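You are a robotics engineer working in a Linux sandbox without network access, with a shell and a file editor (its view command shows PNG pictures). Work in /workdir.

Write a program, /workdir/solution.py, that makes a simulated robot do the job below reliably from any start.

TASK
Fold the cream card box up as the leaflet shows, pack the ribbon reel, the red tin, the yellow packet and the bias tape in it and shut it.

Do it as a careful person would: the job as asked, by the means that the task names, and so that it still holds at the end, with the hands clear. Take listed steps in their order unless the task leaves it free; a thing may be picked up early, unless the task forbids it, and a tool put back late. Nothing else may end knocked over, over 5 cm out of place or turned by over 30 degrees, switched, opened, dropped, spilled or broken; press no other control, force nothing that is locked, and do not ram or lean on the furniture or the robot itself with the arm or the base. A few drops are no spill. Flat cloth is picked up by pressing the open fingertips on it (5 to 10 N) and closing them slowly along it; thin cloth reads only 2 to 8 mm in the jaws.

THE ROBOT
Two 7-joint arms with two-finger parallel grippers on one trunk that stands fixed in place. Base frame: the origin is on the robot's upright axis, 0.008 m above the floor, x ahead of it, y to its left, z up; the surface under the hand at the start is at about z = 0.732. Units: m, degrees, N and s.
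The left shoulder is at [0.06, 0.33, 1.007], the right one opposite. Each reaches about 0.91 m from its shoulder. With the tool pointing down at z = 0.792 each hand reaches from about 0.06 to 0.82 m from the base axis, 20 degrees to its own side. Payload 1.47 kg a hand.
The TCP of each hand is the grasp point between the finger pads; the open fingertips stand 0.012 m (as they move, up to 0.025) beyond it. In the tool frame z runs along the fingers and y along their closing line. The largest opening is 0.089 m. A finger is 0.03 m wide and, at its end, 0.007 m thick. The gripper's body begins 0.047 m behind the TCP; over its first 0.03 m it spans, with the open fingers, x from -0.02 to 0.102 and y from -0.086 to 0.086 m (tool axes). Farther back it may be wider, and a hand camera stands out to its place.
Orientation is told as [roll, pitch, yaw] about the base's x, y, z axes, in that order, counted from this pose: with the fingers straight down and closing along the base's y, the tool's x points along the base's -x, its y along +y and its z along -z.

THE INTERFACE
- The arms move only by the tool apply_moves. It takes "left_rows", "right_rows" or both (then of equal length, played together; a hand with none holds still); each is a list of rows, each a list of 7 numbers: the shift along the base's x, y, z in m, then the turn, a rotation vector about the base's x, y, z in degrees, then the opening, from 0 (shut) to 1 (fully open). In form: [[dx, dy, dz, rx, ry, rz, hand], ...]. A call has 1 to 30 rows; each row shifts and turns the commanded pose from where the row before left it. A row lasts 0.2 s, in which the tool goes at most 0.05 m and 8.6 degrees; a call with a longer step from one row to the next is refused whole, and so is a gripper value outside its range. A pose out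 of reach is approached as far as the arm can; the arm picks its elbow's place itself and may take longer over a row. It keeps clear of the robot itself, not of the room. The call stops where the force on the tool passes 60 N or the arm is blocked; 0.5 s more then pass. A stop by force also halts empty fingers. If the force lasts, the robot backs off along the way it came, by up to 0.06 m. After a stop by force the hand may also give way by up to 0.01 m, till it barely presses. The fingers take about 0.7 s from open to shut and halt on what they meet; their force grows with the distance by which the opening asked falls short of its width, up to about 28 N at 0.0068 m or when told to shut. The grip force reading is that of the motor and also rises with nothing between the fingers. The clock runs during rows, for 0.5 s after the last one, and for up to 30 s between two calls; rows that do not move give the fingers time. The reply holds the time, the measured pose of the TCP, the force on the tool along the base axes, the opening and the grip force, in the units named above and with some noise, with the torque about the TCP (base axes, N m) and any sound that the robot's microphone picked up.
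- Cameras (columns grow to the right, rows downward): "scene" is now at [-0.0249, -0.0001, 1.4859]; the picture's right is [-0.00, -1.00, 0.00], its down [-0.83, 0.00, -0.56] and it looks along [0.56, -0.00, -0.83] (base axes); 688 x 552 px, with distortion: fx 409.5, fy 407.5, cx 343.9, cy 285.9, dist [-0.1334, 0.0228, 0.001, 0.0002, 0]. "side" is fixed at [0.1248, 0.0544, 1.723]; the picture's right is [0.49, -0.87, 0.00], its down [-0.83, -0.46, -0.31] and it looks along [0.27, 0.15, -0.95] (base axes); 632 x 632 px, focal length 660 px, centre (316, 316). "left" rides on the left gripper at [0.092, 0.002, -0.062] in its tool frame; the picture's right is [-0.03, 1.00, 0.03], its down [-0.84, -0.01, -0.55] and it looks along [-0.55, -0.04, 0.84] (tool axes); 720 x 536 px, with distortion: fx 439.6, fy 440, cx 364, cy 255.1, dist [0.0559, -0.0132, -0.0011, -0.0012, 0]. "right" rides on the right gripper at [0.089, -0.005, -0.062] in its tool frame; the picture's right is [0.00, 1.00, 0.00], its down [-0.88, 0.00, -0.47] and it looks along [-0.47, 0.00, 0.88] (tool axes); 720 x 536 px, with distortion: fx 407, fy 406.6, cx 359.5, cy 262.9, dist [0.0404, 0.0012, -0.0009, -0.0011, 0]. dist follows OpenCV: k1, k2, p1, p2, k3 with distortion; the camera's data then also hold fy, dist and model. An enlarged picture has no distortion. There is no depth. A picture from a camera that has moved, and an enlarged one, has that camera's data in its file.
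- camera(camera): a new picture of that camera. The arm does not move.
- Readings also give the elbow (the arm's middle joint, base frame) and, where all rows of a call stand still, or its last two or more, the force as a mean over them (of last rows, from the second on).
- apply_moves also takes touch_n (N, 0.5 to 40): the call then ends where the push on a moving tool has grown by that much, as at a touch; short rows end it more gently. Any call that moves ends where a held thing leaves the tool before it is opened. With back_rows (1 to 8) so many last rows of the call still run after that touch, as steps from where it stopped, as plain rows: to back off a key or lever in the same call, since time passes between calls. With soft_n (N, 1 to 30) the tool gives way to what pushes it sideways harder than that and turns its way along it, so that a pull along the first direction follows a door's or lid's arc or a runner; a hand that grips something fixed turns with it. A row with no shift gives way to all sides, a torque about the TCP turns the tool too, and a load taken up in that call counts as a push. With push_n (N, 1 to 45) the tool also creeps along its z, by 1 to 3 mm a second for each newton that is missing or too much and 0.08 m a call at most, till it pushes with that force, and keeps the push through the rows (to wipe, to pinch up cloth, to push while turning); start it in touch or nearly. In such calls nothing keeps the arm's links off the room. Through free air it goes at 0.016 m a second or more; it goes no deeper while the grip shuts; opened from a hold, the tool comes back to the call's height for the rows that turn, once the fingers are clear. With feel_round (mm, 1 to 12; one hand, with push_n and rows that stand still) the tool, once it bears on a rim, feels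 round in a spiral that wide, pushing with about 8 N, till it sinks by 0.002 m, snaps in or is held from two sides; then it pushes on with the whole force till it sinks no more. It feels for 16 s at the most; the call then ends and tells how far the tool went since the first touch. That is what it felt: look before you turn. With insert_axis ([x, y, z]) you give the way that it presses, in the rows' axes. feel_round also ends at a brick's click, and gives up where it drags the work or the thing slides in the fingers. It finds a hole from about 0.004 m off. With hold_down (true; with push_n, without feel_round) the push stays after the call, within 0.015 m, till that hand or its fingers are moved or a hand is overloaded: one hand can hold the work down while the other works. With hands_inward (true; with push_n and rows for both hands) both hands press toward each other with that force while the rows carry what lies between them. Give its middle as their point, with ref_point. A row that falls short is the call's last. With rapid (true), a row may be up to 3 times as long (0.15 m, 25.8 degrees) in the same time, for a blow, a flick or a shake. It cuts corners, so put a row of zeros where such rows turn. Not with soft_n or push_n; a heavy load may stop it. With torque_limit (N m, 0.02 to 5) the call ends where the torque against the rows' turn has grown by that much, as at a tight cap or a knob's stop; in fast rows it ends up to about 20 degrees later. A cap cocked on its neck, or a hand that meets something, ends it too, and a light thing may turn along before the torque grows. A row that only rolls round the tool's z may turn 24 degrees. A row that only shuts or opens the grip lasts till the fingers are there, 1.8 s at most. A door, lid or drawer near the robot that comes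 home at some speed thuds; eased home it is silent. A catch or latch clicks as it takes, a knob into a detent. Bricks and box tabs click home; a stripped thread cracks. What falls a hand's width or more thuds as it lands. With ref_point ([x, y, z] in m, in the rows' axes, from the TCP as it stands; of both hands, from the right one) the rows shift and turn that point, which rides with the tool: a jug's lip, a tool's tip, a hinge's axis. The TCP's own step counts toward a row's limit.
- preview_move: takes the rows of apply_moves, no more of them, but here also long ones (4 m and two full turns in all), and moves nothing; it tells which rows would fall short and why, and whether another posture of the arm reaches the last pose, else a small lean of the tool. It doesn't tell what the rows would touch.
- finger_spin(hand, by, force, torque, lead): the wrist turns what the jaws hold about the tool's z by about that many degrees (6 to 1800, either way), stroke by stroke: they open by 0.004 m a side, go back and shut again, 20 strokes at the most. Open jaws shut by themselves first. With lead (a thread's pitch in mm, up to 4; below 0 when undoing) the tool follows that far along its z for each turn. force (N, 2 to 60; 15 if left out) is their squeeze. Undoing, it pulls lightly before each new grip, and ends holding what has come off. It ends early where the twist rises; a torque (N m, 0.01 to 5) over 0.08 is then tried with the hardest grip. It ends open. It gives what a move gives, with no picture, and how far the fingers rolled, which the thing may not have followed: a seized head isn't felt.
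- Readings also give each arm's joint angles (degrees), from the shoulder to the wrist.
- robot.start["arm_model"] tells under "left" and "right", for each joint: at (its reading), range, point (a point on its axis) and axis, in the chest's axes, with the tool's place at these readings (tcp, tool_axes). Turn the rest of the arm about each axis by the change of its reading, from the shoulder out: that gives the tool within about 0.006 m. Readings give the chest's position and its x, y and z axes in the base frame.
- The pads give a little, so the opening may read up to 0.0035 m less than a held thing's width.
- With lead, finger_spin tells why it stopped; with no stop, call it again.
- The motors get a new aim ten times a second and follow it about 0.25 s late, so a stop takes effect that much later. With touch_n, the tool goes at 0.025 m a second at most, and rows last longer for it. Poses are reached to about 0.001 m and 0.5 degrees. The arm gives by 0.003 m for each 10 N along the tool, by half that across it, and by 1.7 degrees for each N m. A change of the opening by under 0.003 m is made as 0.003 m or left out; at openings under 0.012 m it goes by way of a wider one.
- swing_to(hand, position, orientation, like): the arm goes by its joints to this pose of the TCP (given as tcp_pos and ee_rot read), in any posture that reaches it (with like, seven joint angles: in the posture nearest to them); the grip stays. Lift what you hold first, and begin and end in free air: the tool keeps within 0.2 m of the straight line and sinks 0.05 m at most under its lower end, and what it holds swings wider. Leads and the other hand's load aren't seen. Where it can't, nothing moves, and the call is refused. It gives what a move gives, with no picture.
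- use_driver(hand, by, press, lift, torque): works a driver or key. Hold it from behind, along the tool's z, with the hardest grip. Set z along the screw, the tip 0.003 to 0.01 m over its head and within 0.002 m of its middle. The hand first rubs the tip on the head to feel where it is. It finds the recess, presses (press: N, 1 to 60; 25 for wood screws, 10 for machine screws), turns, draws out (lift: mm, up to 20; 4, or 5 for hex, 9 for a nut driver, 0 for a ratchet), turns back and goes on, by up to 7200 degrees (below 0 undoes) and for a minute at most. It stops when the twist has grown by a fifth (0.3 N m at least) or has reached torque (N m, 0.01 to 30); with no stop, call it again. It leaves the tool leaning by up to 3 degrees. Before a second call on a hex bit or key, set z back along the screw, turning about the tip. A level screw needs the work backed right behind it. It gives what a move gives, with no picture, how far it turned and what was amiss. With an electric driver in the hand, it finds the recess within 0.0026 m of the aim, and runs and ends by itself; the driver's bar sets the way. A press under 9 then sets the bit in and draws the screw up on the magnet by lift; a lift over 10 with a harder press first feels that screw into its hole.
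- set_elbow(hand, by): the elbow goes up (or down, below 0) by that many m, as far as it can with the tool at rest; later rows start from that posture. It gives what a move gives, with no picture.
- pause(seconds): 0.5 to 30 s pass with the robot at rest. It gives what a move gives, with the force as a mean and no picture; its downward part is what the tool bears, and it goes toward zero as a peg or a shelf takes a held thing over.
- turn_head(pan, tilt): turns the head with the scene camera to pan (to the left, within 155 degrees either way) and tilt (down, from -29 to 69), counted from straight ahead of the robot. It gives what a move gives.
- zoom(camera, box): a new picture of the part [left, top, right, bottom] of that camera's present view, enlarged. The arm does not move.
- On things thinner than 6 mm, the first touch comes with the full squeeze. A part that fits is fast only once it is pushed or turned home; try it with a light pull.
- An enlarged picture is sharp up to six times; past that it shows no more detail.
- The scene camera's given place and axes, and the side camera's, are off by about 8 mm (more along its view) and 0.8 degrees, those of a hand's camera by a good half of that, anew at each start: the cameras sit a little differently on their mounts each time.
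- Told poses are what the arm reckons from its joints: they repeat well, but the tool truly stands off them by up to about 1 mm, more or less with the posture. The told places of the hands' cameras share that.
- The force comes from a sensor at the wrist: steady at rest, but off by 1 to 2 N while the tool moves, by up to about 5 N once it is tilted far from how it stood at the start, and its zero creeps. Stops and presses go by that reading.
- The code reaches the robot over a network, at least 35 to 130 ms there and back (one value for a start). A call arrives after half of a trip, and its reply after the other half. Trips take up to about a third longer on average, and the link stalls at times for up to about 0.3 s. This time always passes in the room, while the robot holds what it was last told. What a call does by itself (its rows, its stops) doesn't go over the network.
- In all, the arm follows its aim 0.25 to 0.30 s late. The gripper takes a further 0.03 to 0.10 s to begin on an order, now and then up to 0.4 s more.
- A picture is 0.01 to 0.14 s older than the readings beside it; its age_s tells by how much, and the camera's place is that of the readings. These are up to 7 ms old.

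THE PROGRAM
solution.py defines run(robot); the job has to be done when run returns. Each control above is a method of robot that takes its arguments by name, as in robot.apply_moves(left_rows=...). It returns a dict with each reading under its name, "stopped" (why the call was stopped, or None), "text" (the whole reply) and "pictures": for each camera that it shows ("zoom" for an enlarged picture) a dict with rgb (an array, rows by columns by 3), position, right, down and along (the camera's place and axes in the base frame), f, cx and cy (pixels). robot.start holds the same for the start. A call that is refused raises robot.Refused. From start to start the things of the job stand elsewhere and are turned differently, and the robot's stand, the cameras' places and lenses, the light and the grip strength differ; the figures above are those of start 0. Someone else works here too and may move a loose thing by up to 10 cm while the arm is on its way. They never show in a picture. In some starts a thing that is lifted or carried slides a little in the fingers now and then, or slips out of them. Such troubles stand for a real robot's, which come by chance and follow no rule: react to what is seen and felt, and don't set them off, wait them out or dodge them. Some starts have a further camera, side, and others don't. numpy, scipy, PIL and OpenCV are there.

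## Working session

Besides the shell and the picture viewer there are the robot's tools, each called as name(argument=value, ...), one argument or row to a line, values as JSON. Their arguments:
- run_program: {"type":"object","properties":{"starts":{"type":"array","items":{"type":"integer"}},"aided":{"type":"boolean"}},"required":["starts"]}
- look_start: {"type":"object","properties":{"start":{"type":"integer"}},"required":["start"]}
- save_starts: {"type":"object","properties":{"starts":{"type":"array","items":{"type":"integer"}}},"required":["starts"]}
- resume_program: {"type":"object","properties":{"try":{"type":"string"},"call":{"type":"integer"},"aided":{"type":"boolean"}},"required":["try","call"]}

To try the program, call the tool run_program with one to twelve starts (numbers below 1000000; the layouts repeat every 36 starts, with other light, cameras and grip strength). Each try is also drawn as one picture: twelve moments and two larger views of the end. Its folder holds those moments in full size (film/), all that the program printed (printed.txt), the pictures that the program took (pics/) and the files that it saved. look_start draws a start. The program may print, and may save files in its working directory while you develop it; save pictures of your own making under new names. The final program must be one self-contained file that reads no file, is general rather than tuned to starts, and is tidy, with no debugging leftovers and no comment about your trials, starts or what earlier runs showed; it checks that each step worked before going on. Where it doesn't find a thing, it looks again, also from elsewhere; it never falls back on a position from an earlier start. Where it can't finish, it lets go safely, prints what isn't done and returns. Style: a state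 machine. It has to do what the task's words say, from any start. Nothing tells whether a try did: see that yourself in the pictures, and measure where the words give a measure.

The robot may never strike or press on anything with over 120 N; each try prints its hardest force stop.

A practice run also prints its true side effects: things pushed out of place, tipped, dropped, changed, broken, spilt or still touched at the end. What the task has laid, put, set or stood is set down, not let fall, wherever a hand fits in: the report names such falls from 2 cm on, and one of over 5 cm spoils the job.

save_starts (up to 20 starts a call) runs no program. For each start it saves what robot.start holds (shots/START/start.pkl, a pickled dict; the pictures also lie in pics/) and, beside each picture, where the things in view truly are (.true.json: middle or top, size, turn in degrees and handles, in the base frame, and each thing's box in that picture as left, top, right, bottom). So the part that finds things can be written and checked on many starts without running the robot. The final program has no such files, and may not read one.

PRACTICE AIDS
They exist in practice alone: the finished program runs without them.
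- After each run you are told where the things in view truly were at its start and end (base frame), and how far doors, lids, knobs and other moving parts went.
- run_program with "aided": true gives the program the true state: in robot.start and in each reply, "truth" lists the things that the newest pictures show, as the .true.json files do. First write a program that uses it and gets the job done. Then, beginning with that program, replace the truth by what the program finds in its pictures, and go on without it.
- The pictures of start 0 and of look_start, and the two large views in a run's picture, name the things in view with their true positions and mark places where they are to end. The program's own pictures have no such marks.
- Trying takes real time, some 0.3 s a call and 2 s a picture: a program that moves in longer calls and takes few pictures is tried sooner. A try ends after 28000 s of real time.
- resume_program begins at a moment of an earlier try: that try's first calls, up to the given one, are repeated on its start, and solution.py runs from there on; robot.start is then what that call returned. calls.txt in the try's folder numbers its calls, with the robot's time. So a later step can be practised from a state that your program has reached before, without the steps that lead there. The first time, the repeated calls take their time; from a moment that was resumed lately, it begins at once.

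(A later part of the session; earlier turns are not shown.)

run_program(
  starts=[1072,1073,1074,1075,1076,1077,1078,1079,1080,1081,1082,1083],
)

```text
start 1072: the program ran to its end; ended at 760 s after 363 calls; force stops 0; side effects: none; picture: runs/138_start1072/film.png
truly, at the start (base frame, m): cream card box middle [0.602, 0.215, 0.739], turned -11.0 degrees; ribbon reel middle [0.366, -0.017, 0.748], turned -81.0 degrees; cream card box inside top [0.602, 0.216, 0.74], turned -11.0 degrees; red tin middle [0.468, -0.032, 0.746], turned -63.0 degrees; yellow packet middle [0.649, -0.203, 0.746], turned -12.0 degrees; bias tape middle [0.519, -0.153, 0.747], turned -174.0 degrees; cream card box left front ear middle [0.47, 0.131, 0.739], turned to -0.0 degrees (shut 90.0, open 0.0); cream card box left side middle [0.491, 0.236, 0.739], turned to -0.0 degrees (shut 90.0, open 0.0); cream card box left back ear middle [0.511, 0.342, 0.739], turned to 0.0 degrees (shut 90.0, open 0.0); cream card box front wall middle [0.581, 0.108, 0.739], turned to -0.0 degrees (shut 90.0, open 0.0); cream card box wall top middle [0.575, 0.079, 0.739], turned to -0.0 degrees (shut 90.0, open 0.0); cream card box inner wall middle [0.57, 0.05, 0.739], turned to -0.0 degrees (shut 90.0, open 0.0); cream card box back wall middle [0.622, 0.321, 0.739], turned to -0.0 degrees (shut 90.0, open 0.0); cream card box left lid wing middle [0.542, 0.445, 0.739], turned to 0.0 degrees (shut 90.0, open 0.0); cream card box right front ear middle [0.692, 0.088, 0.739], turned to -0.0 degrees (shut 90.0, open 0.0); cream card box right side middle [0.713, 0.193, 0.739], turned to -0.0 degrees (shut 90.0, open 0.0)
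truly, at the end (base frame, m): cream card box middle [0.48, 0.021, 0.739], turned 10.0 degrees; ribbon reel middle [0.504, 0.059, 0.751], turned -161.0 degrees; cream card box inside top [0.48, 0.022, 0.74], turned 10.0 degrees; red tin middle [0.438, 0.054, 0.749], turned -83.0 degrees; yellow packet middle [0.521, -0.004, 0.749], turned -80.0 degrees; bias tape middle [0.446, -0.011, 0.75], turned 100.0 degrees
truly, parts that move: cream card box left front ear turns from 90 (shut) to 0 (open) degrees: -0 at the start, -56.6 to 172 on the way, 89.6 at the end; cream card box left side turns from 90 (shut) to 0 (open) degrees: -0 at the start, -0 to 154.2 on the way, 89.7 at the end; cream card box left back ear turns from 90 (shut) to 0 (open) degrees: 0 at the start, -56.5 to 172 on the way, 89.4 at the end; cream card box front wall turns from 90 (shut) to 0 (open) degrees: -0 at the start, -0 to 90.6 on the way, 89.5 at the end; cream card box wall top turns from 90 (shut) to 0 (open) degrees: -0 at the start, -0 to 87.1 on the way, 84.5 at the end; cream card box inner wall turns from 90 (shut) to 0 (open) degrees: -0 at the start, -0 to 122.1 on the way, 94.7 at the end; cream card box back wall turns from 90 (shut) to 0 (open) degrees: -0 at the start, -0.1 to 90.5 on the way, 87.1 at the end; cream card box left lid wing turns from 90 (shut) to 0 (open) degrees: 0 at the start, 0 to 160.4 on the way, 93.7 at the end
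The box is folded, packed and shut.

start 1073: the program ran to its end; ended at 740 s after 365 calls; force stops 0; side effects: none; picture: runs/138_start1073/film.png
truly, at the start (base frame, m): cream card box middle [0.409, 0.264, 0.746], turned -11.0 degrees; ribbon reel middle [0.372, -0.101, 0.754], turned -133.0 degrees; cream card box inside top [0.409, 0.266, 0.748], turned -11.0 degrees; red tin middle [0.337, 0.011, 0.753], turned -45.0 degrees; yellow packet middle [0.539, -0.013, 0.753], turned 15.0 degrees; bias tape middle [0.529, -0.127, 0.754], turned -68.0 degrees; cream card box back wall middle [0.429, 0.37, 0.746], turned to -0.0 degrees (shut 90.0, open 0.0); cream card box right side middle [0.52, 0.243, 0.746], turned to -0.0 degrees (shut 90.0, open 0.0); cream card box right back ear middle [0.54, 0.349, 0.746], turned to 0.0 degrees (shut 90.0, open 0.0); cream card box left side middle [0.297, 0.285, 0.746], turned to -0.0 degrees (shut 90.0, open 0.0); cream card box left back ear middle [0.317, 0.391, 0.746], turned to 0.0 degrees (shut 90.0, open 0.0); cream card box front wall middle [0.389, 0.158, 0.746], turned to -0.0 degrees (shut 90.0, open 0.0); cream card box lid middle [0.448, 0.472, 0.746], turned to 0.0 degrees (shut 90.0, open 0.0); cream card box right front ear middle [0.5, 0.138, 0.746], turned to -0.0 degrees (shut 90.0, open 0.0); cream card box wall top middle [0.383, 0.128, 0.746], turned to -0.0 degrees (shut 90.0, open 0.0); cream card box right lid wing middle [0.549, 0.456, 0.746], turned to 0.0 degrees (shut 90.0, open 0.0)
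truly, at the end (base frame, m): cream card box middle [0.47, 0.043, 0.746], turned 15.0 degrees; ribbon reel middle [0.49, 0.082, 0.757], turned -133.0 degrees; cream card box inside top [0.469, 0.045, 0.748], turned 15.0 degrees; red tin middle [0.424, 0.071, 0.756], turned -75.0 degrees; yellow packet middle [0.512, 0.022, 0.756], turned -75.0 degrees; bias tape middle [0.437, 0.007, 0.757], turned -75.0 degrees
truly, parts that move: cream card box back wall turns from 90 (shut) to 0 (open) degrees: -0 at the start, -0.1 to 90.5 on the way, 87.2 at the end; cream card box right side turns from 90 (shut) to 0 (open) degrees: -0 at the start, -0 to 149.7 on the way, 89.7 at the end; cream card box right back ear turns from 90 (shut) to 0 (open) degrees: 0 at the start, -39.7 to 171.9 on the way, 89.4 at the end; cream card box left side turns from 90 (shut) to 0 (open) degrees: -0 at the start, -0 to 149 on the way, 89.7 at the end; cream card box left back ear turns from 90 (shut) to 0 (open) degrees: 0 at the start, -37.1 to 172 on the way, 89.4 at the end; cream card box front wall turns from 90 (shut) to 0 (open) degrees: -0 at the start, -0 to 90.6 on the way, 89.5 at the end; cream card box lid turns from 90 (shut) to 0 (open) degrees: 0 at the start, 0 to 93.1 on the way, 93.1 at the end; cream card box right front ear turns from 90 (shut) to 0 (open) degrees: -0 at the start, -39.8 to 170.6 on the way, 89.6 at the end
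The box is folded, packed and shut.

start 1074: the program ran to its end; ended at 780 s after 387 calls; force stops 0; side effects: none; picture: runs/138_start1074/film.png
truly, at the start (base frame, m): cream card box middle [0.515, 0.163, 0.738], turned 31.0 degrees; ribbon reel middle [0.65, -0.173, 0.746], turned 179.0 degrees; cream card box inside top [0.514, 0.164, 0.739], turned 31.0 degrees; red tin middle [0.511, -0.152, 0.745], turned 54.0 degrees; yellow packet middle [0.583, -0.066, 0.745], turned -35.0 degrees; bias tape middle [0.725, -0.116, 0.745], turned -21.0 degrees; cream card box left side middle [0.419, 0.103, 0.738], turned to -0.0 degrees (shut 90.0, open 0.0); cream card box left back ear middle [0.363, 0.195, 0.738], turned to 0.0 degrees (shut 90.0, open 0.0); cream card box back wall middle [0.459, 0.255, 0.738], turned to -0.0 degrees (shut 90.0, open 0.0); cream card box left front ear middle [0.475, 0.012, 0.738], turned to -0.0 degrees (shut 90.0, open 0.0); cream card box front wall middle [0.572, 0.07, 0.738], turned to -0.0 degrees (shut 90.0, open 0.0); cream card box left lid wing middle [0.316, 0.292, 0.738], turned to 0.0 degrees (shut 90.0, open 0.0); cream card box wall top middle [0.587, 0.045, 0.738], turned to -0.0 degrees (shut 90.0, open 0.0); cream card box right side middle [0.612, 0.222, 0.738], turned to -0.0 degrees (shut 90.0, open 0.0); cream card box lid middle [0.405, 0.343, 0.738], turned to 0.0 degrees (shut 90.0, open 0.0); cream card box right back ear middle [0.555, 0.313, 0.738], turned to 0.0 degrees (shut 90.0, open 0.0)
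truly, at the end (base frame, m): cream card box middle [0.484, 0.009, 0.738], turned 4.0 degrees; ribbon reel middle [0.512, 0.043, 0.749], turned 168.0 degrees; cream card box inside top [0.484, 0.011, 0.739], turned 4.0 degrees; red tin middle [0.443, 0.044, 0.748], turned 44.0 degrees; yellow packet middle [0.523, -0.02, 0.748], turned -85.0 degrees; bias tape middle [0.445, -0.019, 0.748], turned -86.0 degrees
truly, parts that move: cream card box left side turns from 90 (shut) to 0 (open) degrees: -0 at the start, -0 to 146.9 on the way, 89.4 at the end; cream card box left back ear turns from 90 (shut) to 0 (open) degrees: 0 at the start, -28 to 172 on the way, 89.4 at the end; cream card box back wall turns from 90 (shut) to 0 (open) degrees: -0 at the start, -0.1 to 90.5 on the way, 87.1 at the end; cream card box left front ear turns from 90 (shut) to 0 (open) degrees: -0 at the start, -28 to 172 on the way, 89.6 at the end; cream card box front wall turns from 90 (shut) to 0 (open) degrees: -0 at the start, -0 to 90.7 on the way, 89.5 at the end; cream card box left lid wing turns from 90 (shut) to 0 (open) degrees: 0 at the start, 0 to 154.3 on the way, 91.3 at the end; cream card box wall top turns from 90 (shut) to 0 (open) degrees: -0 at the start, -0 to 88.3 on the way, 85.7 at the end; cream card box right side turns from 90 (shut) to 0 (open) degrees: -0 at the start, -0 to 154.1 on the way, 91.4 at the end
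Setback in laying the blank within reach: the fingers met something beside the yellow packet.
The box is folded, packed and shut.

start 1075: the program ran to its end; ended at 740 s after 341 calls; force stops 0; side effects: none; picture: runs/138_start1075/film.png
truly, at the start (base frame, m): cream card box middle [0.474, 0.109, 0.739], turned 11.0 degrees; ribbon reel middle [0.457, -0.121, 0.748], turned 83.0 degrees; cream card box inside top [0.474, 0.111, 0.741], turned 11.0 degrees; red tin middle [0.577, -0.229, 0.747], turned -110.0 degrees; yellow packet middle [0.48, -0.236, 0.747], turned -163.0 degrees; bias tape middle [0.345, -0.244, 0.747], turned -7.0 degrees; cream card box left side middle [0.363, 0.087, 0.739], turned to -0.0 degrees (shut 90.0, open 0.0); cream card box inner wall middle [0.507, -0.055, 0.739], turned to -0.0 degrees (shut 90.0, open 0.0); cream card box front wall middle [0.496, 0.003, 0.739], turned to -0.0 degrees (shut 90.0, open 0.0); cream card box wall top middle [0.501, -0.026, 0.739], turned to -0.0 degrees (shut 90.0, open 0.0); cream card box back wall middle [0.453, 0.215, 0.739], turned to -0.0 degrees (shut 90.0, open 0.0); cream card box left front ear middle [0.385, -0.018, 0.739], turned to -0.0 degrees (shut 90.0, open 0.0); cream card box right side middle [0.585, 0.132, 0.739], turned to -0.0 degrees (shut 90.0, open 0.0); cream card box left back ear middle [0.342, 0.192, 0.739], turned to 0.0 degrees (shut 90.0, open 0.0); cream card box right front ear middle [0.606, 0.026, 0.739], turned to -0.0 degrees (shut 90.0, open 0.0); cream card box right back ear middle [0.564, 0.237, 0.739], turned to 0.0 degrees (shut 90.0, open 0.0)
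truly, at the end (base frame, m): cream card box middle [0.442, 0.041, 0.739], turned 5.0 degrees; ribbon reel middle [0.47, 0.075, 0.751], turned 58.0 degrees; cream card box inside top [0.442, 0.043, 0.741], turned 5.0 degrees; red tin middle [0.404, 0.076, 0.75], turned -120.0 degrees; yellow packet middle [0.482, 0.011, 0.75], turned 95.0 degrees; bias tape middle [0.404, 0.009, 0.75], turned -85.0 degrees; cream card box left back ear middle [0.379, 0.114, 0.766], turned to 89.5 degrees (shut 90.0, open 0.0)
truly, parts that move: cream card box left side turns from 90 (shut) to 0 (open) degrees: -0 at the start, -0 to 149.6 on the way, 89.9 at the end; cream card box inner wall turns from 90 (shut) to 0 (open) degrees: -0 at the start, -0 to 130.8 on the way, 94.4 at the end; cream card box front wall turns from 90 (shut) to 0 (open) degrees: -0 at the start, -0 to 90.6 on the way, 89.5 at the end; cream card box wall top turns from 90 (shut) to 0 (open) degrees: -0 at the start, -0 to 88.4 on the way, 84.8 at the end; cream card box back wall turns from 90 (shut) to 0 (open) degrees: -0 at the start, -0.1 to 90.5 on the way, 87.2 at the end; cream card box left front ear turns from 90 (shut) to 0 (open) degrees: -0 at the start, -39.6 to 171.5 on the way, 89.6 at the end; cream card box right side turns from 90 (shut) to 0 (open) degrees: -0 at the start, -0 to 147.6 on the way, 89.9 at the end; cream card box left back ear turns from 90 (shut) to 0 (open) degrees: 0 at the start, -39.5 to 172 on the way, 89.5 at the end
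The box is folded, packed and shut.

start 1076: the program ran to its end; ended at 774 s after 369 calls; force stops 0; side effects: none; picture: runs/138_start1076/film.png
truly, at the start (base frame, m): cream card box middle [0.481, 0.097, 0.741], turned 9.0 degrees; ribbon reel middle [0.625, -0.047, 0.749], turned -126.0 degrees; cream card box inside top [0.48, 0.099, 0.742], turned 9.0 degrees; red tin middle [0.541, -0.151, 0.748], turned 27.0 degrees; yellow packet middle [0.776, -0.068, 0.748], turned 22.0 degrees; bias tape middle [0.633, -0.142, 0.749], turned -101.0 degrees; cream card box right back ear middle [0.576, 0.221, 0.741], turned to 0.0 degrees (shut 90.0, open 0.0); cream card box right side middle [0.593, 0.114, 0.741], turned to -0.0 degrees (shut 90.0, open 0.0); cream card box back wall middle [0.464, 0.204, 0.741], turned to -0.0 degrees (shut 90.0, open 0.0); cream card box right lid wing middle [0.55, 0.325, 0.741], turned to 0.0 degrees (shut 90.0, open 0.0); cream card box lid middle [0.449, 0.306, 0.741], turned to 0.0 degrees (shut 90.0, open 0.0); cream card box right front ear middle [0.609, 0.008, 0.741], turned to -0.0 degrees (shut 90.0, open 0.0); leaflet middle [0.797, 0.302, 0.872], turned -88.0 degrees; cream card box left back ear middle [0.353, 0.187, 0.741], turned to 0.0 degrees (shut 90.0, open 0.0); cream card box front wall middle [0.497, -0.01, 0.741], turned to -0.0 degrees (shut 90.0, open 0.0); cream card box left side middle [0.369, 0.08, 0.741], turned to -0.0 degrees (shut 90.0, open 0.0)
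truly, at the end (base frame, m): cream card box middle [0.471, 0.031, 0.741], turned 10.0 degrees; ribbon reel middle [0.497, 0.068, 0.752], turned -131.0 degrees; cream card box inside top [0.471, 0.033, 0.742], turned 10.0 degrees; red tin middle [0.43, 0.065, 0.751], turned 21.0 degrees; yellow packet middle [0.514, 0.008, 0.751], turned -80.0 degrees; bias tape middle [0.436, -0.001, 0.752], turned -80.0 degrees
truly, parts that move: cream card box right back ear turns from 90 (shut) to 0 (open) degrees: 0 at the start, -38.2 to 172 on the way, 89.5 at the end; cream card box right side turns from 90 (shut) to 0 (open) degrees: -0 at the start, -0 to 149.4 on the way, 90.1 at the end; cream card box back wall turns from 90 (shut) to 0 (open) degrees: -0 at the start, -0.1 to 90.5 on the way, 87 at the end; cream card box right lid wing turns from 90 (shut) to 0 (open) degrees: 0 at the start, 0 to 153.3 on the way, 89.5 at the end; cream card box lid turns from 90 (shut) to 0 (open) degrees: 0 at the start, 0 to 92.6 on the way, 92.6 at the end; cream card box right front ear turns from 90 (shut) to 0 (open) degrees: -0 at the start, -38.3 to 171.2 on the way, 89.6 at the end; cream card box left back ear turns from 90 (shut) to 0 (open) degrees: 0 at the start, -41.5 to 172 on the way, 89.4 at the end; cream card box front wall turns from 90 (shut) to 0 (open) degrees: -0 at the start, -0 to 90.8 on the way, 89.5 at the end
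The box is folded, packed and shut.

start 1077: the program ran to its end; ended at 822 s after 394 calls; force stops 0; side effects: none; picture: runs/138_start1077/film.png
truly, at the start (base frame, m): cream card box middle [0.653, 0.178, 0.734], turned -24.0 degrees; ribbon reel middle [0.5, 0.004, 0.742], turned 54.0 degrees; cream card box inside top [0.654, 0.18, 0.735], turned -24.0 degrees; red tin middle [0.431, 0.065, 0.741], turned 66.0 degrees; yellow packet middle [0.413, -0.068, 0.74], turned -68.0 degrees; bias tape middle [0.624, -0.162, 0.741], turned 37.0 degrees; cream card box left side middle [0.55, 0.224, 0.734], turned to -0.0 degrees (shut 90.0, open 0.0); cream card box left front ear middle [0.506, 0.125, 0.734], turned to -0.0 degrees (shut 90.0, open 0.0); cream card box left back ear middle [0.593, 0.322, 0.734], turned to 0.0 degrees (shut 90.0, open 0.0); cream card box inner wall middle [0.586, 0.025, 0.734], turned to -0.0 degrees (shut 90.0, open 0.0); cream card box wall top middle [0.598, 0.052, 0.734], turned to -0.0 degrees (shut 90.0, open 0.0); cream card box front wall middle [0.61, 0.079, 0.734], turned to -0.0 degrees (shut 90.0, open 0.0)
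truly, at the end (base frame, m): cream card box middle [0.494, -0.035, 0.734], turned -5.0 degrees; ribbon reel middle [0.527, -0.006, 0.745], turned 36.0 degrees; cream card box inside top [0.494, -0.033, 0.735], turned -5.0 degrees; red tin middle [0.463, 0.006, 0.744], turned 32.0 degrees; yellow packet middle [0.53, -0.07, 0.743], turned -94.0 degrees; bias tape middle [0.452, -0.06, 0.744], turned -94.0 degrees
truly, parts that move: cream card box left side turns from 90 (shut) to 0 (open) degrees: -0 at the start, -0 to 146.6 on the way, 89.4 at the end; cream card box left front ear turns from 90 (shut) to 0 (open) degrees: -0 at the start, -27.9 to 170.9 on the way, 89.6 at the end; cream card box left back ear turns from 90 (shut) to 0 (open) degrees: 0 at the start, -27.9 to 172 on the way, 89.4 at the end; cream card box inner wall turns from 90 (shut) to 0 (open) degrees: -0 at the start, -0 to 127.9 on the way, 98 at the end; cream card box wall top turns from 90 (shut) to 0 (open) degrees: -0 at the start, -0 to 83.6 on the way, 81.1 at the end; cream card box front wall turns from 90 (shut) to 0 (open) degrees: -0 at the start, -0 to 90.6 on the way, 89.5 at the end; cream card box back wall turns from 90 (shut) to 0 (open) degrees: -0 at the start, -0.1 to 90.5 on the way, 87.1 at the end; cream card box lid turns from 90 (shut) to 0 (open) degrees: 0 at the start, 0 to 93.2 on the way, 93.2 at the end
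Setback in laying the blank within reach: the move was stopped: stopped in row 6 (right hand): the held thing left the tool; the commanded pose is now the measured one.
The box is folded, packed and shut.

start 1078: the program ran to its end; ended at 709 s after 338 calls; force stops 0; side effects: none; picture: runs/138_start1078/film.png
truly, at the start (base frame, m): cream card box middle [0.413, 0.151, 0.733], turned 13.0 degrees; ribbon reel middle [0.53, -0.082, 0.742], turned -133.0 degrees; cream card box inside top [0.413, 0.153, 0.734], turned 13.0 degrees; red tin middle [0.357, -0.206, 0.74], turned -50.0 degrees; yellow packet middle [0.478, -0.18, 0.74], turned -26.0 degrees; bias tape middle [0.282, -0.149, 0.741], turned 116.0 degrees; cream card box back wall middle [0.389, 0.257, 0.733], turned to -0.0 degrees (shut 90.0, open 0.0); cream card box right side middle [0.523, 0.176, 0.733], turned to -0.0 degrees (shut 90.0, open 0.0); cream card box right back ear middle [0.5, 0.281, 0.733], turned to 0.0 degrees (shut 90.0, open 0.0); cream card box left side middle [0.303, 0.126, 0.733], turned to -0.0 degrees (shut 90.0, open 0.0); cream card box front wall middle [0.437, 0.046, 0.733], turned to -0.0 degrees (shut 90.0, open 0.0); cream card box left back ear middle [0.279, 0.231, 0.733], turned to 0.0 degrees (shut 90.0, open 0.0); cream card box right front ear middle [0.547, 0.071, 0.733], turned to -0.0 degrees (shut 90.0, open 0.0); cream card box wall top middle [0.443, 0.016, 0.733], turned to -0.0 degrees (shut 90.0, open 0.0); cream card box lid middle [0.367, 0.357, 0.733], turned to 0.0 degrees (shut 90.0, open 0.0); cream card box left front ear middle [0.326, 0.021, 0.733], turned to -0.0 degrees (shut 90.0, open 0.0)
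truly, at the end (base frame, m): cream card box middle [0.466, 0.053, 0.733], turned 15.0 degrees; ribbon reel middle [0.486, 0.092, 0.745], turned -147.0 degrees; cream card box inside top [0.465, 0.055, 0.734], turned 15.0 degrees; red tin middle [0.426, 0.077, 0.743], turned -68.0 degrees; yellow packet middle [0.51, 0.032, 0.743], turned -74.0 degrees; bias tape middle [0.434, 0.018, 0.744], turned 106.0 degrees
truly, parts that move: cream card box back wall turns from 90 (shut) to 0 (open) degrees: -0 at the start, -0.1 to 90.6 on the way, 87.1 at the end; cream card box right side turns from 90 (shut) to 0 (open) degrees: -0 at the start, -0 to 147.8 on the way, 89.5 at the end; cream card box right back ear turns from 90 (shut) to 0 (open) degrees: 0 at the start, -32 to 172 on the way, 89.4 at the end; cream card box left side turns from 90 (shut) to 0 (open) degrees: -0 at the start, -0 to 148 on the way, 89.5 at the end; cream card box front wall turns from 90 (shut) to 0 (open) degrees: -0 at the start, -0 to 90.6 on the way, 89.5 at the end; cream card box left back ear turns from 90 (shut) to 0 (open) degrees: 0 at the start, -32.7 to 172 on the way, 89.4 at the end; cream card box right front ear turns from 90 (shut) to 0 (open) degrees: -0 at the start, -32 to 172 on the way, 89.6 at the end; cream card box wall top turns from 90 (shut) to 0 (open) degrees: -0 at the start, -0 to 87.4 on the way, 84.4 at the end
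Setback in packing the items: the move was stopped: stopped in row 12 (right hand): the held thing left the tool; the commanded pose is now the measured one.
The box is folded, packed and shut.

start 1079: the program ran to its end; ended at 262 s after 128 calls; force stops 0; side effects: none; picture: runs/138_start1079/film.png
truly, at the start (base frame, m): cream card box middle [0.605, 0.188, 0.75], turned -12.0 degrees; ribbon reel middle [0.367, -0.092, 0.758], turned -85.0 degrees; cream card box inside top [0.605, 0.19, 0.751], turned -12.0 degrees; red tin middle [0.554, -0.087, 0.757], turned 169.0 degrees; yellow packet middle [0.549, -0.228, 0.757], turned 15.0 degrees; bias tape middle [0.388, 0.013, 0.757], turned -119.0 degrees; cream card box left side middle [0.494, 0.211, 0.75], turned to -0.0 degrees (shut 90.0, open 0.0); cream card box left front ear middle [0.473, 0.106, 0.75], turned to -0.0 degrees (shut 90.0, open 0.0); cream card box left back ear middle [0.515, 0.316, 0.75], turned to 0.0 degrees (shut 90.0, open 0.0); cream card box front wall middle [0.583, 0.082, 0.75], turned to -0.0 degrees (shut 90.0, open 0.0); cream card box wall top middle [0.577, 0.053, 0.75], turned to -0.0 degrees (shut 90.0, open 0.0); cream card box inner wall middle [0.571, 0.024, 0.75], turned to -0.0 degrees (shut 90.0, open 0.0); cream card box back wall middle [0.626, 0.294, 0.75], turned to -0.0 degrees (shut 90.0, open 0.0); cream card box left lid wing middle [0.547, 0.419, 0.75], turned to 0.0 degrees (shut 90.0, open 0.0); cream card box right side middle [0.716, 0.166, 0.75], turned to -0.0 degrees (shut 90.0, open 0.0); cream card box right front ear middle [0.694, 0.06, 0.75], turned to -0.0 degrees (shut 90.0, open 0.0)
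truly, at the end (base frame, m): cream card box middle [0.605, 0.188, 0.75], turned -12.0 degrees; ribbon reel middle [0.367, -0.092, 0.758], turned -85.0 degrees; cream card box inside top [0.606, 0.19, 0.752], turned -12.0 degrees; red tin middle [0.557, -0.089, 0.757], turned 166.0 degrees; yellow packet middle [0.549, -0.228, 0.757], turned 15.0 degrees; bias tape middle [0.388, 0.013, 0.757], turned -119.0 degrees; cream card box inner wall middle [0.572, 0.024, 0.75], turned to -0.0 degrees (shut 90.0, open 0.0); cream card box wall top middle [0.578, 0.053, 0.75], turned to -0.0 degrees (shut 90.0, open 0.0); cream card box front wall middle [0.584, 0.082, 0.75], turned to 0.0 degrees (shut 90.0, open 0.0); cream card box right front ear middle [0.695, 0.06, 0.75], turned to 0.0 degrees (shut 90.0, open 0.0); cream card box left front ear middle [0.473, 0.105, 0.75], turned to 0.0 degrees (shut 90.0, open 0.0); cream card box left lid wing middle [0.548, 0.419, 0.75], turned to 0.0 degrees (shut 90.0, open 0.0); cream card box left back ear middle [0.516, 0.316, 0.75], turned to 0.0 degrees (shut 90.0, open 0.0); leaflet middle [0.909, -0.021, 0.881], turned -131.0 degrees; cream card box right side middle [0.716, 0.166, 0.75], turned to 0.0 degrees (shut 90.0, open 0.0); cream card box left side middle [0.494, 0.211, 0.75], turned to 0.0 degrees (shut 90.0, open 0.0)
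truly, parts that move: cream card box left side turns from 90 (shut) to 0 (open) degrees: -0 at the start, -0 to -0 on the way, 0 at the end; cream card box left front ear turns from 90 (shut) to 0 (open) degrees: -0 at the start, -0 to -0 on the way, 0 at the end; cream card box left back ear turns from 90 (shut) to 0 (open) degrees: 0 at the start, 0 to 0 on the way, 0 at the end; cream card box front wall turns from 90 (shut) to 0 (open) degrees: -0 at the start, -0 to -0 on the way, 0 at the end; cream card box wall top turns from 90 (shut) to 0 (open) degrees: -0 at the start, -0 to -0 on the way, -0 at the end; cream card box inner wall turns from 90 (shut) to 0 (open) degrees: -0 at the start, -0 to -0 on the way, -0 at the end; cream card box back wall turns from 90 (shut) to 0 (open) degrees: -0 at the start, -0 to -0 on the way, -0 at the end; cream card box left lid wing turns from 90 (shut) to 0 (open) degrees: 0 at the start, 0 to 0 on the way, 0 at the end
Setback in laying the blank within reach: the red tin met something on its way down.
Setback in laying the blank within reach: the red tin met something on its way down.
Setback in laying the blank within reach: the red tin met something on its way down.
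Setback in laying the blank within reach: the red tin met something on its way down.
Setback in laying the blank within reach: the red tin met something on its way down.
Not done: laying the blank within reach; folding up the sides; folding in the back ears; folding in the front ears; folding up the front wall; rolling the inner wall into its slots; bringing the lid within reach; folding up the lid's wings; folding up the lid's flap; folding up the back wall and the lid; packing the items; shutting the lid.

start 1080: the program ran to its end; ended at 771 s after 365 calls; force stops 0; side effects: none; picture: runs/138_start1080/film.png
truly, at the start (base frame, m): cream card box middle [0.425, 0.212, 0.734], turned 13.0 degrees; ribbon reel middle [0.315, 0.028, 0.741], turned 18.0 degrees; cream card box inside top [0.425, 0.214, 0.735], turned 13.0 degrees; red tin middle [0.535, -0.102, 0.741], turned 76.0 degrees; yellow packet middle [0.322, -0.099, 0.741], turned 95.0 degrees; bias tape middle [0.414, -0.05, 0.741], turned 48.0 degrees; cream card box back wall middle [0.401, 0.318, 0.734], turned to -0.0 degrees (shut 90.0, open 0.0); cream card box right back ear middle [0.511, 0.342, 0.734], turned to 0.0 degrees (shut 90.0, open 0.0); cream card box right side middle [0.535, 0.237, 0.734], turned to -0.0 degrees (shut 90.0, open 0.0); cream card box lid middle [0.378, 0.418, 0.734], turned to 0.0 degrees (shut 90.0, open 0.0); cream card box left back ear middle [0.291, 0.292, 0.734], turned to 0.0 degrees (shut 90.0, open 0.0); cream card box right lid wing middle [0.477, 0.444, 0.734], turned to 0.0 degrees (shut 90.0, open 0.0); cream card box left side middle [0.315, 0.187, 0.734], turned to -0.0 degrees (shut 90.0, open 0.0); cream card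 box front wall middle [0.449, 0.107, 0.734], turned to -0.0 degrees (shut 90.0, open 0.0); cream card box right front ear middle [0.559, 0.133, 0.734], turned to -0.0 degrees (shut 90.0, open 0.0); cream card box inner wall middle [0.462, 0.049, 0.734], turned to -0.0 degrees (shut 90.0, open 0.0)
truly, at the end (base frame, m): cream card box middle [0.448, 0.037, 0.734], turned 6.0 degrees; ribbon reel middle [0.474, 0.074, 0.744], turned -37.0 degrees; cream card box inside top [0.448, 0.038, 0.735], turned 6.0 degrees; red tin middle [0.409, 0.072, 0.744], turned 52.0 degrees; yellow packet middle [0.488, 0.009, 0.744], turned 96.0 degrees; bias tape middle [0.412, 0.008, 0.744], turned 96.0 degrees
truly, parts that move: cream card box back wall turns from 90 (shut) to 0 (open) degrees: -0 at the start, -0.1 to 90.5 on the way, 87.2 at the end; cream card box right back ear turns from 90 (shut) to 0 (open) degrees: 0 at the start, -38.8 to 172 on the way, 89.4 at the end; cream card box right side turns from 90 (shut) to 0 (open) degrees: -0 at the start, -0 to 149.5 on the way, 89.4 at the end; cream card box lid turns from 90 (shut) to 0 (open) degrees: 0 at the start, -0.2 to 93.1 on the way, 93.1 at the end; cream card box left back ear turns from 90 (shut) to 0 (open) degrees: 0 at the start, -27.9 to 172 on the way, 89.4 at the end; cream card box right lid wing turns from 90 (shut) to 0 (open) degrees: 0 at the start, 0 to 154.1 on the way, 91.1 at the end; cream card box left side turns from 90 (shut) to 0 (open) degrees: -0 at the start, -0 to 146.8 on the way, 89.4 at the end; cream card box front wall turns from 90 (shut) to 0 (open) degrees: -0 at the start, -0 to 90.5 on the way, 89.5 at the end
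The box is folded, packed and shut.

start 1081: the program ran to its end; ended at 773 s after 377 calls; force stops 0; side effects: none; picture: runs/138_start1081/film.png
truly, at the start (base frame, m): cream card box middle [0.367, 0.105, 0.736], turned -10.0 degrees; ribbon reel middle [0.571, 0.061, 0.744], turned 15.0 degrees; cream card box inside top [0.367, 0.107, 0.737], turned -10.0 degrees; red tin middle [0.493, -0.163, 0.743], turned 102.0 degrees; yellow packet middle [0.285, -0.112, 0.742], turned -165.0 degrees; bias tape middle [0.363, -0.152, 0.743], turned -47.0 degrees; cream card box back wall middle [0.385, 0.212, 0.736], turned to -0.0 degrees (shut 90.0, open 0.0); cream card box right back ear middle [0.497, 0.192, 0.736], turned to 0.0 degrees (shut 90.0, open 0.0); cream card box right side middle [0.479, 0.086, 0.736], turned to -0.0 degrees (shut 90.0, open 0.0); cream card box lid middle [0.403, 0.313, 0.736], turned to 0.0 degrees (shut 90.0, open 0.0); cream card box right lid wing middle [0.504, 0.299, 0.736], turned to 0.0 degrees (shut 90.0, open 0.0); cream card box left back ear middle [0.274, 0.23, 0.736], turned to 0.0 degrees (shut 90.0, open 0.0); cream card box left side middle [0.256, 0.124, 0.736], turned to -0.0 degrees (shut 90.0, open 0.0); cream card box inner wall middle [0.339, -0.06, 0.736], turned to -0.0 degrees (shut 90.0, open 0.0); cream card box left lid wing middle [0.302, 0.334, 0.736], turned to 0.0 degrees (shut 90.0, open 0.0); cream card box right front ear middle [0.46, -0.02, 0.736], turned to -0.0 degrees (shut 90.0, open 0.0)
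truly, at the end (base frame, m): cream card box middle [0.439, 0.035, 0.736], turned 6.0 degrees; ribbon reel middle [0.466, 0.071, 0.747], turned -55.0 degrees; cream card box inside top [0.439, 0.037, 0.737], turned 6.0 degrees; red tin middle [0.399, 0.071, 0.746], turned 93.0 degrees; yellow packet middle [0.481, 0.007, 0.745], turned -85.0 degrees; bias tape middle [0.403, 0.005, 0.746], turned -84.0 degrees
truly, parts that move: cream card box back wall turns from 90 (shut) to 0 (open) degrees: -0 at the start, -0.1 to 90.5 on the way, 87.1 at the end; cream card box right back ear turns from 90 (shut) to 0 (open) degrees: 0 at the start, -53.9 to 172 on the way, 89.5 at the end; cream card box right side turns from 90 (shut) to 0 (open) degrees: -0 at the start, -0 to 153.4 on the way, 91.4 at the end; cream card box lid turns from 90 (shut) to 0 (open) degrees: 0 at the start, -0.1 to 92.9 on the way, 92.9 at the end; cream card box right lid wing turns from 90 (shut) to 0 (open) degrees: 0 at the start, 0 to 154.1 on the way, 90.8 at the end; cream card box left back ear turns from 90 (shut) to 0 (open) degrees: 0 at the start, -52.2 to 171.5 on the way, 89.5 at the end; cream card box left side turns from 90 (shut) to 0 (open) degrees: -0 at the start, -0.1 to 152.9 on the way, 91.3 at the end; cream card box inner wall turns from 90 (shut) to 0 (open) degrees: -0 at the start, -0 to 131.5 on the way, 92.9 at the end
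Setback in folding in the back ears: the left hand could not get there.
The box is folded, packed and shut.

start 1082: the program ran to its end; ended at 750 s after 351 calls; force stops 0; side effects: none; picture: runs/138_start1082/film.png
truly, at the start (base frame, m): cream card box middle [0.477, 0.15, 0.741], turned -21.0 degrees; ribbon reel middle [0.411, -0.101, 0.75], turned -56.0 degrees; cream card box inside top [0.478, 0.152, 0.743], turned -21.0 degrees; red tin middle [0.637, -0.136, 0.749], turned -115.0 degrees; yellow packet middle [0.664, -0.063, 0.748], turned -173.0 degrees; bias tape middle [0.553, -0.077, 0.749], turned -84.0 degrees; cream card box left side middle [0.371, 0.19, 0.741], turned to -0.0 degrees (shut 90.0, open 0.0); cream card box left back ear middle [0.409, 0.291, 0.741], turned to 0.0 degrees (shut 90.0, open 0.0); cream card box back wall middle [0.515, 0.251, 0.741], turned to -0.0 degrees (shut 90.0, open 0.0); cream card box left front ear middle [0.333, 0.09, 0.741], turned to -0.0 degrees (shut 90.0, open 0.0); cream card box front wall middle [0.439, 0.049, 0.741], turned to -0.0 degrees (shut 90.0, open 0.0); cream card box wall top middle [0.428, 0.021, 0.741], turned to -0.0 degrees (shut 90.0, open 0.0); cream card box left lid wing middle [0.457, 0.387, 0.741], turned to 0.0 degrees (shut 90.0, open 0.0); cream card box right side middle [0.583, 0.11, 0.741], turned to -0.0 degrees (shut 90.0, open 0.0); cream card box lid middle [0.552, 0.348, 0.741], turned to 0.0 degrees (shut 90.0, open 0.0); cream card box right back ear middle [0.621, 0.211, 0.741], turned to 0.0 degrees (shut 90.0, open 0.0)
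truly, at the end (base frame, m): cream card box middle [0.413, 0.041, 0.741], turned -6.0 degrees; ribbon reel middle [0.445, 0.067, 0.753], turned -92.0 degrees; cream card box inside top [0.413, 0.043, 0.743], turned -6.0 degrees; red tin middle [0.381, 0.081, 0.752], turned -136.0 degrees; yellow packet middle [0.446, 0.004, 0.751], turned 84.0 degrees; bias tape middle [0.371, 0.018, 0.752], turned -96.0 degrees; cream card box left back ear middle [0.364, 0.125, 0.768], turned to 89.5 degrees (shut 90.0, open 0.0)
truly, parts that move: cream card box left side turns from 90 (shut) to 0 (open) degrees: -0 at the start, -0 to 145.9 on the way, 89.4 at the end; cream card box left back ear turns from 90 (shut) to 0 (open) degrees: 0 at the start, -27 to 171.9 on the way, 89.5 at the end; cream card box back wall turns from 90 (shut) to 0 (open) degrees: -0 at the start, -0.1 to 90.5 on the way, 87.1 at the end; cream card box left front ear turns from 90 (shut) to 0 (open) degrees: -0 at the start, -27 to 172 on the way, 89.6 at the end; cream card box front wall turns from 90 (shut) to 0 (open) degrees: -0 at the start, -0 to 90.6 on the way, 89.5 at the end; cream card box wall top turns from 90 (shut) to 0 (open) degrees: -0 at the start, -0 to 86.4 on the way, 83.6 at the end; cream card box left lid wing turns from 90 (shut) to 0 (open) degrees: 0 at the start, 0 to 155.1 on the way, 91.7 at the end; cream card box right side turns from 90 (shut) to 0 (open) degrees: -0 at the start, -0 to 149.9 on the way, 89.5 at the end
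The box is folded, packed and shut.

start 1083: the program ran to its end; ended at 754 s after 362 calls; force stops 0; side effects: none; picture: runs/138_start1083/film.png
truly, at the start (base frame, m): cream card box middle [0.369, 0.229, 0.733], turned -16.0 degrees; ribbon reel middle [0.29, -0.122, 0.741], turned 103.0 degrees; cream card box inside top [0.37, 0.23, 0.734], turned -16.0 degrees; red tin middle [0.473, -0.182, 0.74], turned -79.0 degrees; yellow packet middle [0.356, -0.061, 0.74], turned 173.0 degrees; bias tape middle [0.263, -0.006, 0.74], turned 80.0 degrees; cream card box right back ear middle [0.508, 0.3, 0.733], turned to 0.0 degrees (shut 90.0, open 0.0); cream card box right side middle [0.478, 0.196, 0.733], turned to -0.0 degrees (shut 90.0, open 0.0); cream card box back wall middle [0.4, 0.332, 0.733], turned to -0.0 degrees (shut 90.0, open 0.0); cream card box right lid wing middle [0.528, 0.405, 0.733], turned to 0.0 degrees (shut 90.0, open 0.0); cream card box right front ear middle [0.447, 0.093, 0.733], turned to -0.0 degrees (shut 90.0, open 0.0); cream card box lid middle [0.429, 0.431, 0.733], turned to 0.0 degrees (shut 90.0, open 0.0); leaflet middle [0.724, 0.185, 0.864], turned -89.0 degrees; cream card box front wall middle [0.338, 0.125, 0.733], turned to -0.0 degrees (shut 90.0, open 0.0); cream card box left back ear middle [0.291, 0.364, 0.733], turned to 0.0 degrees (shut 90.0, open 0.0); cream card box left side middle [0.261, 0.261, 0.733], turned to -0.0 degrees (shut 90.0, open 0.0)
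truly, at the end (base frame, m): cream card box middle [0.478, 0.035, 0.733], turned 15.0 degrees; ribbon reel middle [0.501, 0.074, 0.744], turned 73.0 degrees; cream card box inside top [0.477, 0.036, 0.734], turned 15.0 degrees; red tin middle [0.434, 0.063, 0.743], turned -78.0 degrees; yellow packet middle [0.521, 0.014, 0.743], turned 106.0 degrees; bias tape middle [0.448, 0.0, 0.743], turned 105.0 degrees
truly, parts that move: cream card box right back ear turns from 90 (shut) to 0 (open) degrees: 0 at the start, -37.1 to 172 on the way, 89.5 at the end; cream card box right side turns from 90 (shut) to 0 (open) degrees: -0 at the start, -0 to 149.1 on the way, 90.3 at the end; cream card box back wall turns from 90 (shut) to 0 (open) degrees: -0 at the start, -0.1 to 90.5 on the way, 87.6 at the end; cream card box right lid wing turns from 90 (shut) to 0 (open) degrees: 0 at the start, 0 to 153.9 on the way, 90.2 at the end; cream card box right front ear turns from 90 (shut) to 0 (open) degrees: -0 at the start, -37.2 to 172 on the way, 89.6 at the end; cream card box lid turns from 90 (shut) to 0 (open) degrees: 0 at the start, -0.1 to 93.2 on the way, 93.2 at the end; cream card box front wall turns from 90 (shut) to 0 (open) degrees: -0 at the start, -0 to 90.7 on the way, 89.6 at the end; cream card box left back ear turns from 90 (shut) to 0 (open) degrees: 0 at the start, -46.4 to 172 on the way, 89.5 at the end
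The box is folded, packed and shut.
```

View /workdir/runs/138_start1079/film.png

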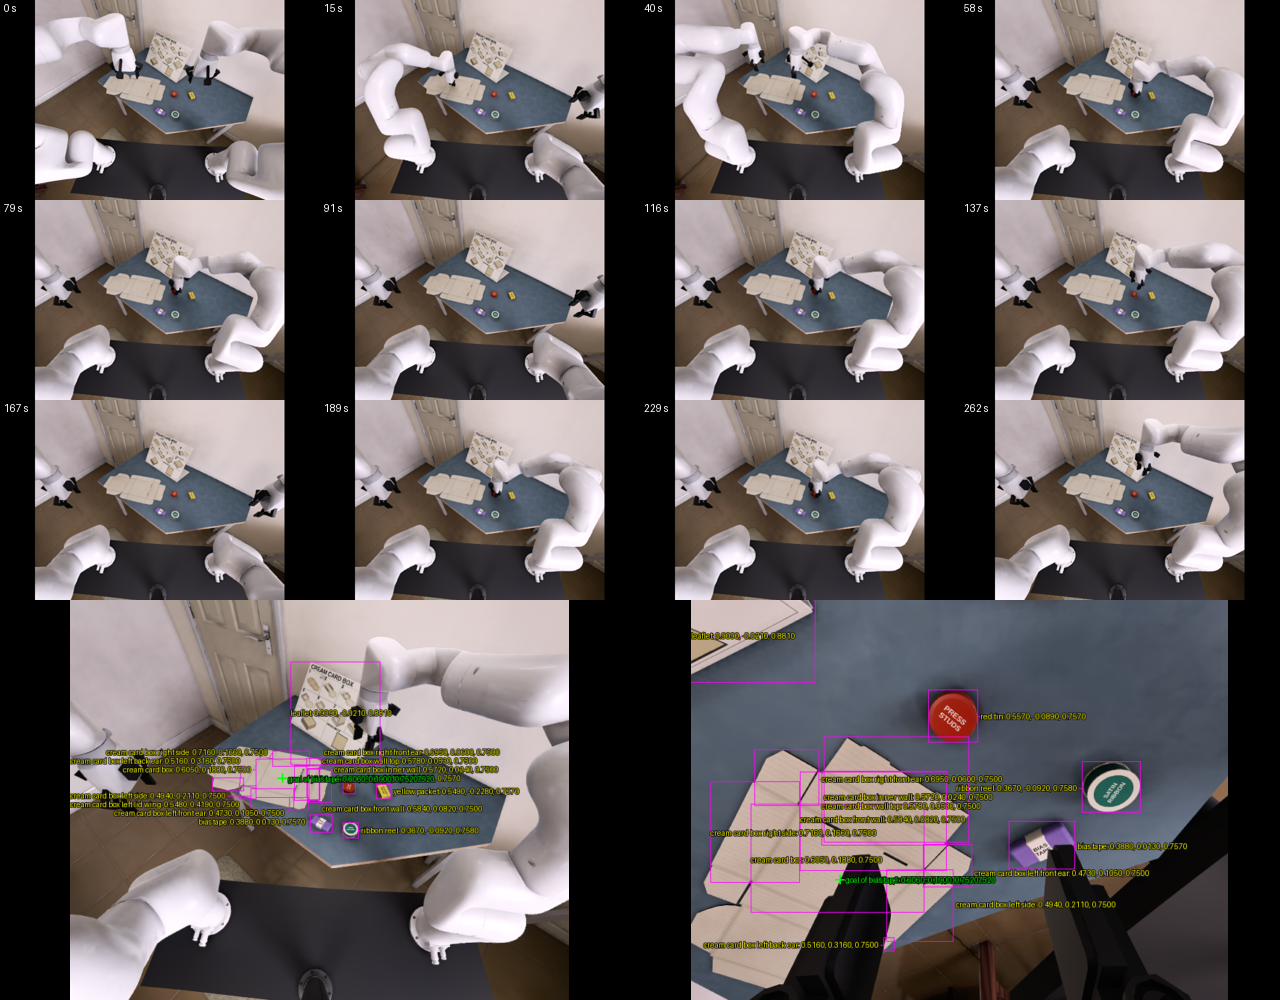

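```bash
cd /workdir && ls runs/138_start1079 runs/138_start1079/film; ls runs/138_start1079/pics | grep png | tr '\n' ' '; echo; head -50 runs/138_start1079/calls.txt | tr '\n' ';'; echo; wc -l src/*; cat build.sh; cat dev/ed.py
```

```text
runs/138_start1079:
calls.txt
film
film.png
pics
printed.txt
solution.py

runs/138_start1079/film:
00_0s.png
01_15s.png
02_40s.png
03_58s.png
04_79s.png
05_91s.png
06_116s.png
07_137s.png
08_167s.png
09_189s.png
10_229s.png
11_262s.png
000_left.png 000_right.png 000_scene.png 000_side.png 004_scene.png 005_zoom.png 016_right.png 019_left.png 023_left.png 029_right.png 033_right.png 055_scene.png 060_right.png 063_right.png 082_scene.png 086_right.png 090_right.png 108_scene.png 112_right.png 116_right.png 135_scene.png 139_right.png 142_right.png 
1 4.9 s swing_to;2 9.7 s swing_to;3 9.8 s camera;4 10.2 s zoom;5 13.8 s apply_moves;6 15.2 s apply_moves;7 17.2 s apply_moves;8 18.5 s apply_moves;9 20.7 s apply_moves;10 23.0 s swing_to;11 27.6 s apply_moves;12 27.7 s camera;13 34.2 s apply_moves;14 34.3 s camera;15 39.5 s apply_moves;16 40.4 s apply_moves;17 40.5 s camera;18 44.3 s apply_moves;19 46.0 s swing_to;20 48.5 s apply_moves;21 49.5 s apply_moves;22 49.6 s camera;23 51.1 s apply_moves;24 52.3 s apply_moves;25 52.4 s camera;26 53.5 s apply_moves;27 55.2 s apply_moves;28 57.6 s apply_moves;29 64.5 s apply_moves;30 71.5 s apply_moves;31 74.6 s apply_moves;32 75.7 s apply_moves;33 78.8 s apply_moves;34 81.1 s apply_moves;35 82.8 s apply_moves;36 84.2 s apply_moves;37 85.0 s apply_moves;38 87.5 s apply_moves;39 88.4 s swing_to;40 91.2 s swing_to;41 91.3 s camera;42 92.5 s swing_to;43 97.1 s apply_moves;44 98.0 s apply_moves;45 98.1 s camera;46 100.1 s apply_moves;47 101.3 s apply_moves;48 101.4 s camera;49 102.5 s apply_moves;50 104.2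 s apply_moves;
  142 src/a_model.py
  316 src/b_vision.py
  235 src/c_arms.py
  119 src/d_plan.py
  161 src/e_eyes.py
  695 src/f_job.py
 1668 total
#!/bin/bash
# build.sh [final] | build.sh [resume "RUN:CALL RUN:CALL ..."] [extra python]
cd /workdir; cat src/*.py > solution.py
[ "$1" = final ] && exit
cat dev/trace.py >> solution.py
if [ "$1" = resume ]; then python3 -c "
import pickle
R=[]
for a in '$2'.split():
    r,c=a.split(':'); R.append({**pickle.load(open(f'runs/{r}/D.pkl','rb'))['states'][int(c)],'n':int(c)})
print('RESUME=',repr(R))" >> solution.py; shift 2; fi
echo "$1" >> solution.py; python3 -c "import solution"
def ed(f,*pairs):
    import glob
    p=glob.glob(f'/workdir/src/{f}*.py')[0] if len(f)==1 else f; s=open(p).read()
    for a,b in zip(pairs[::2],pairs[1::2]):
        assert s.count(a)==1,(s.count(a),a)
        s=s.replace(a,b)
    open(p,'w').write(s)
def between(f,a,b,new):
    import glob
    p=glob.glob(f'/workdir/src/{f}*.py')[0] if len(f)==1 else f; s=open(p).read()
    assert s.count(a)==1,(s.count(a),a); i=s.index(a); j=s.index(b,i+1)
    open(p,'w').write(s[:i]+new+s[j:])
```

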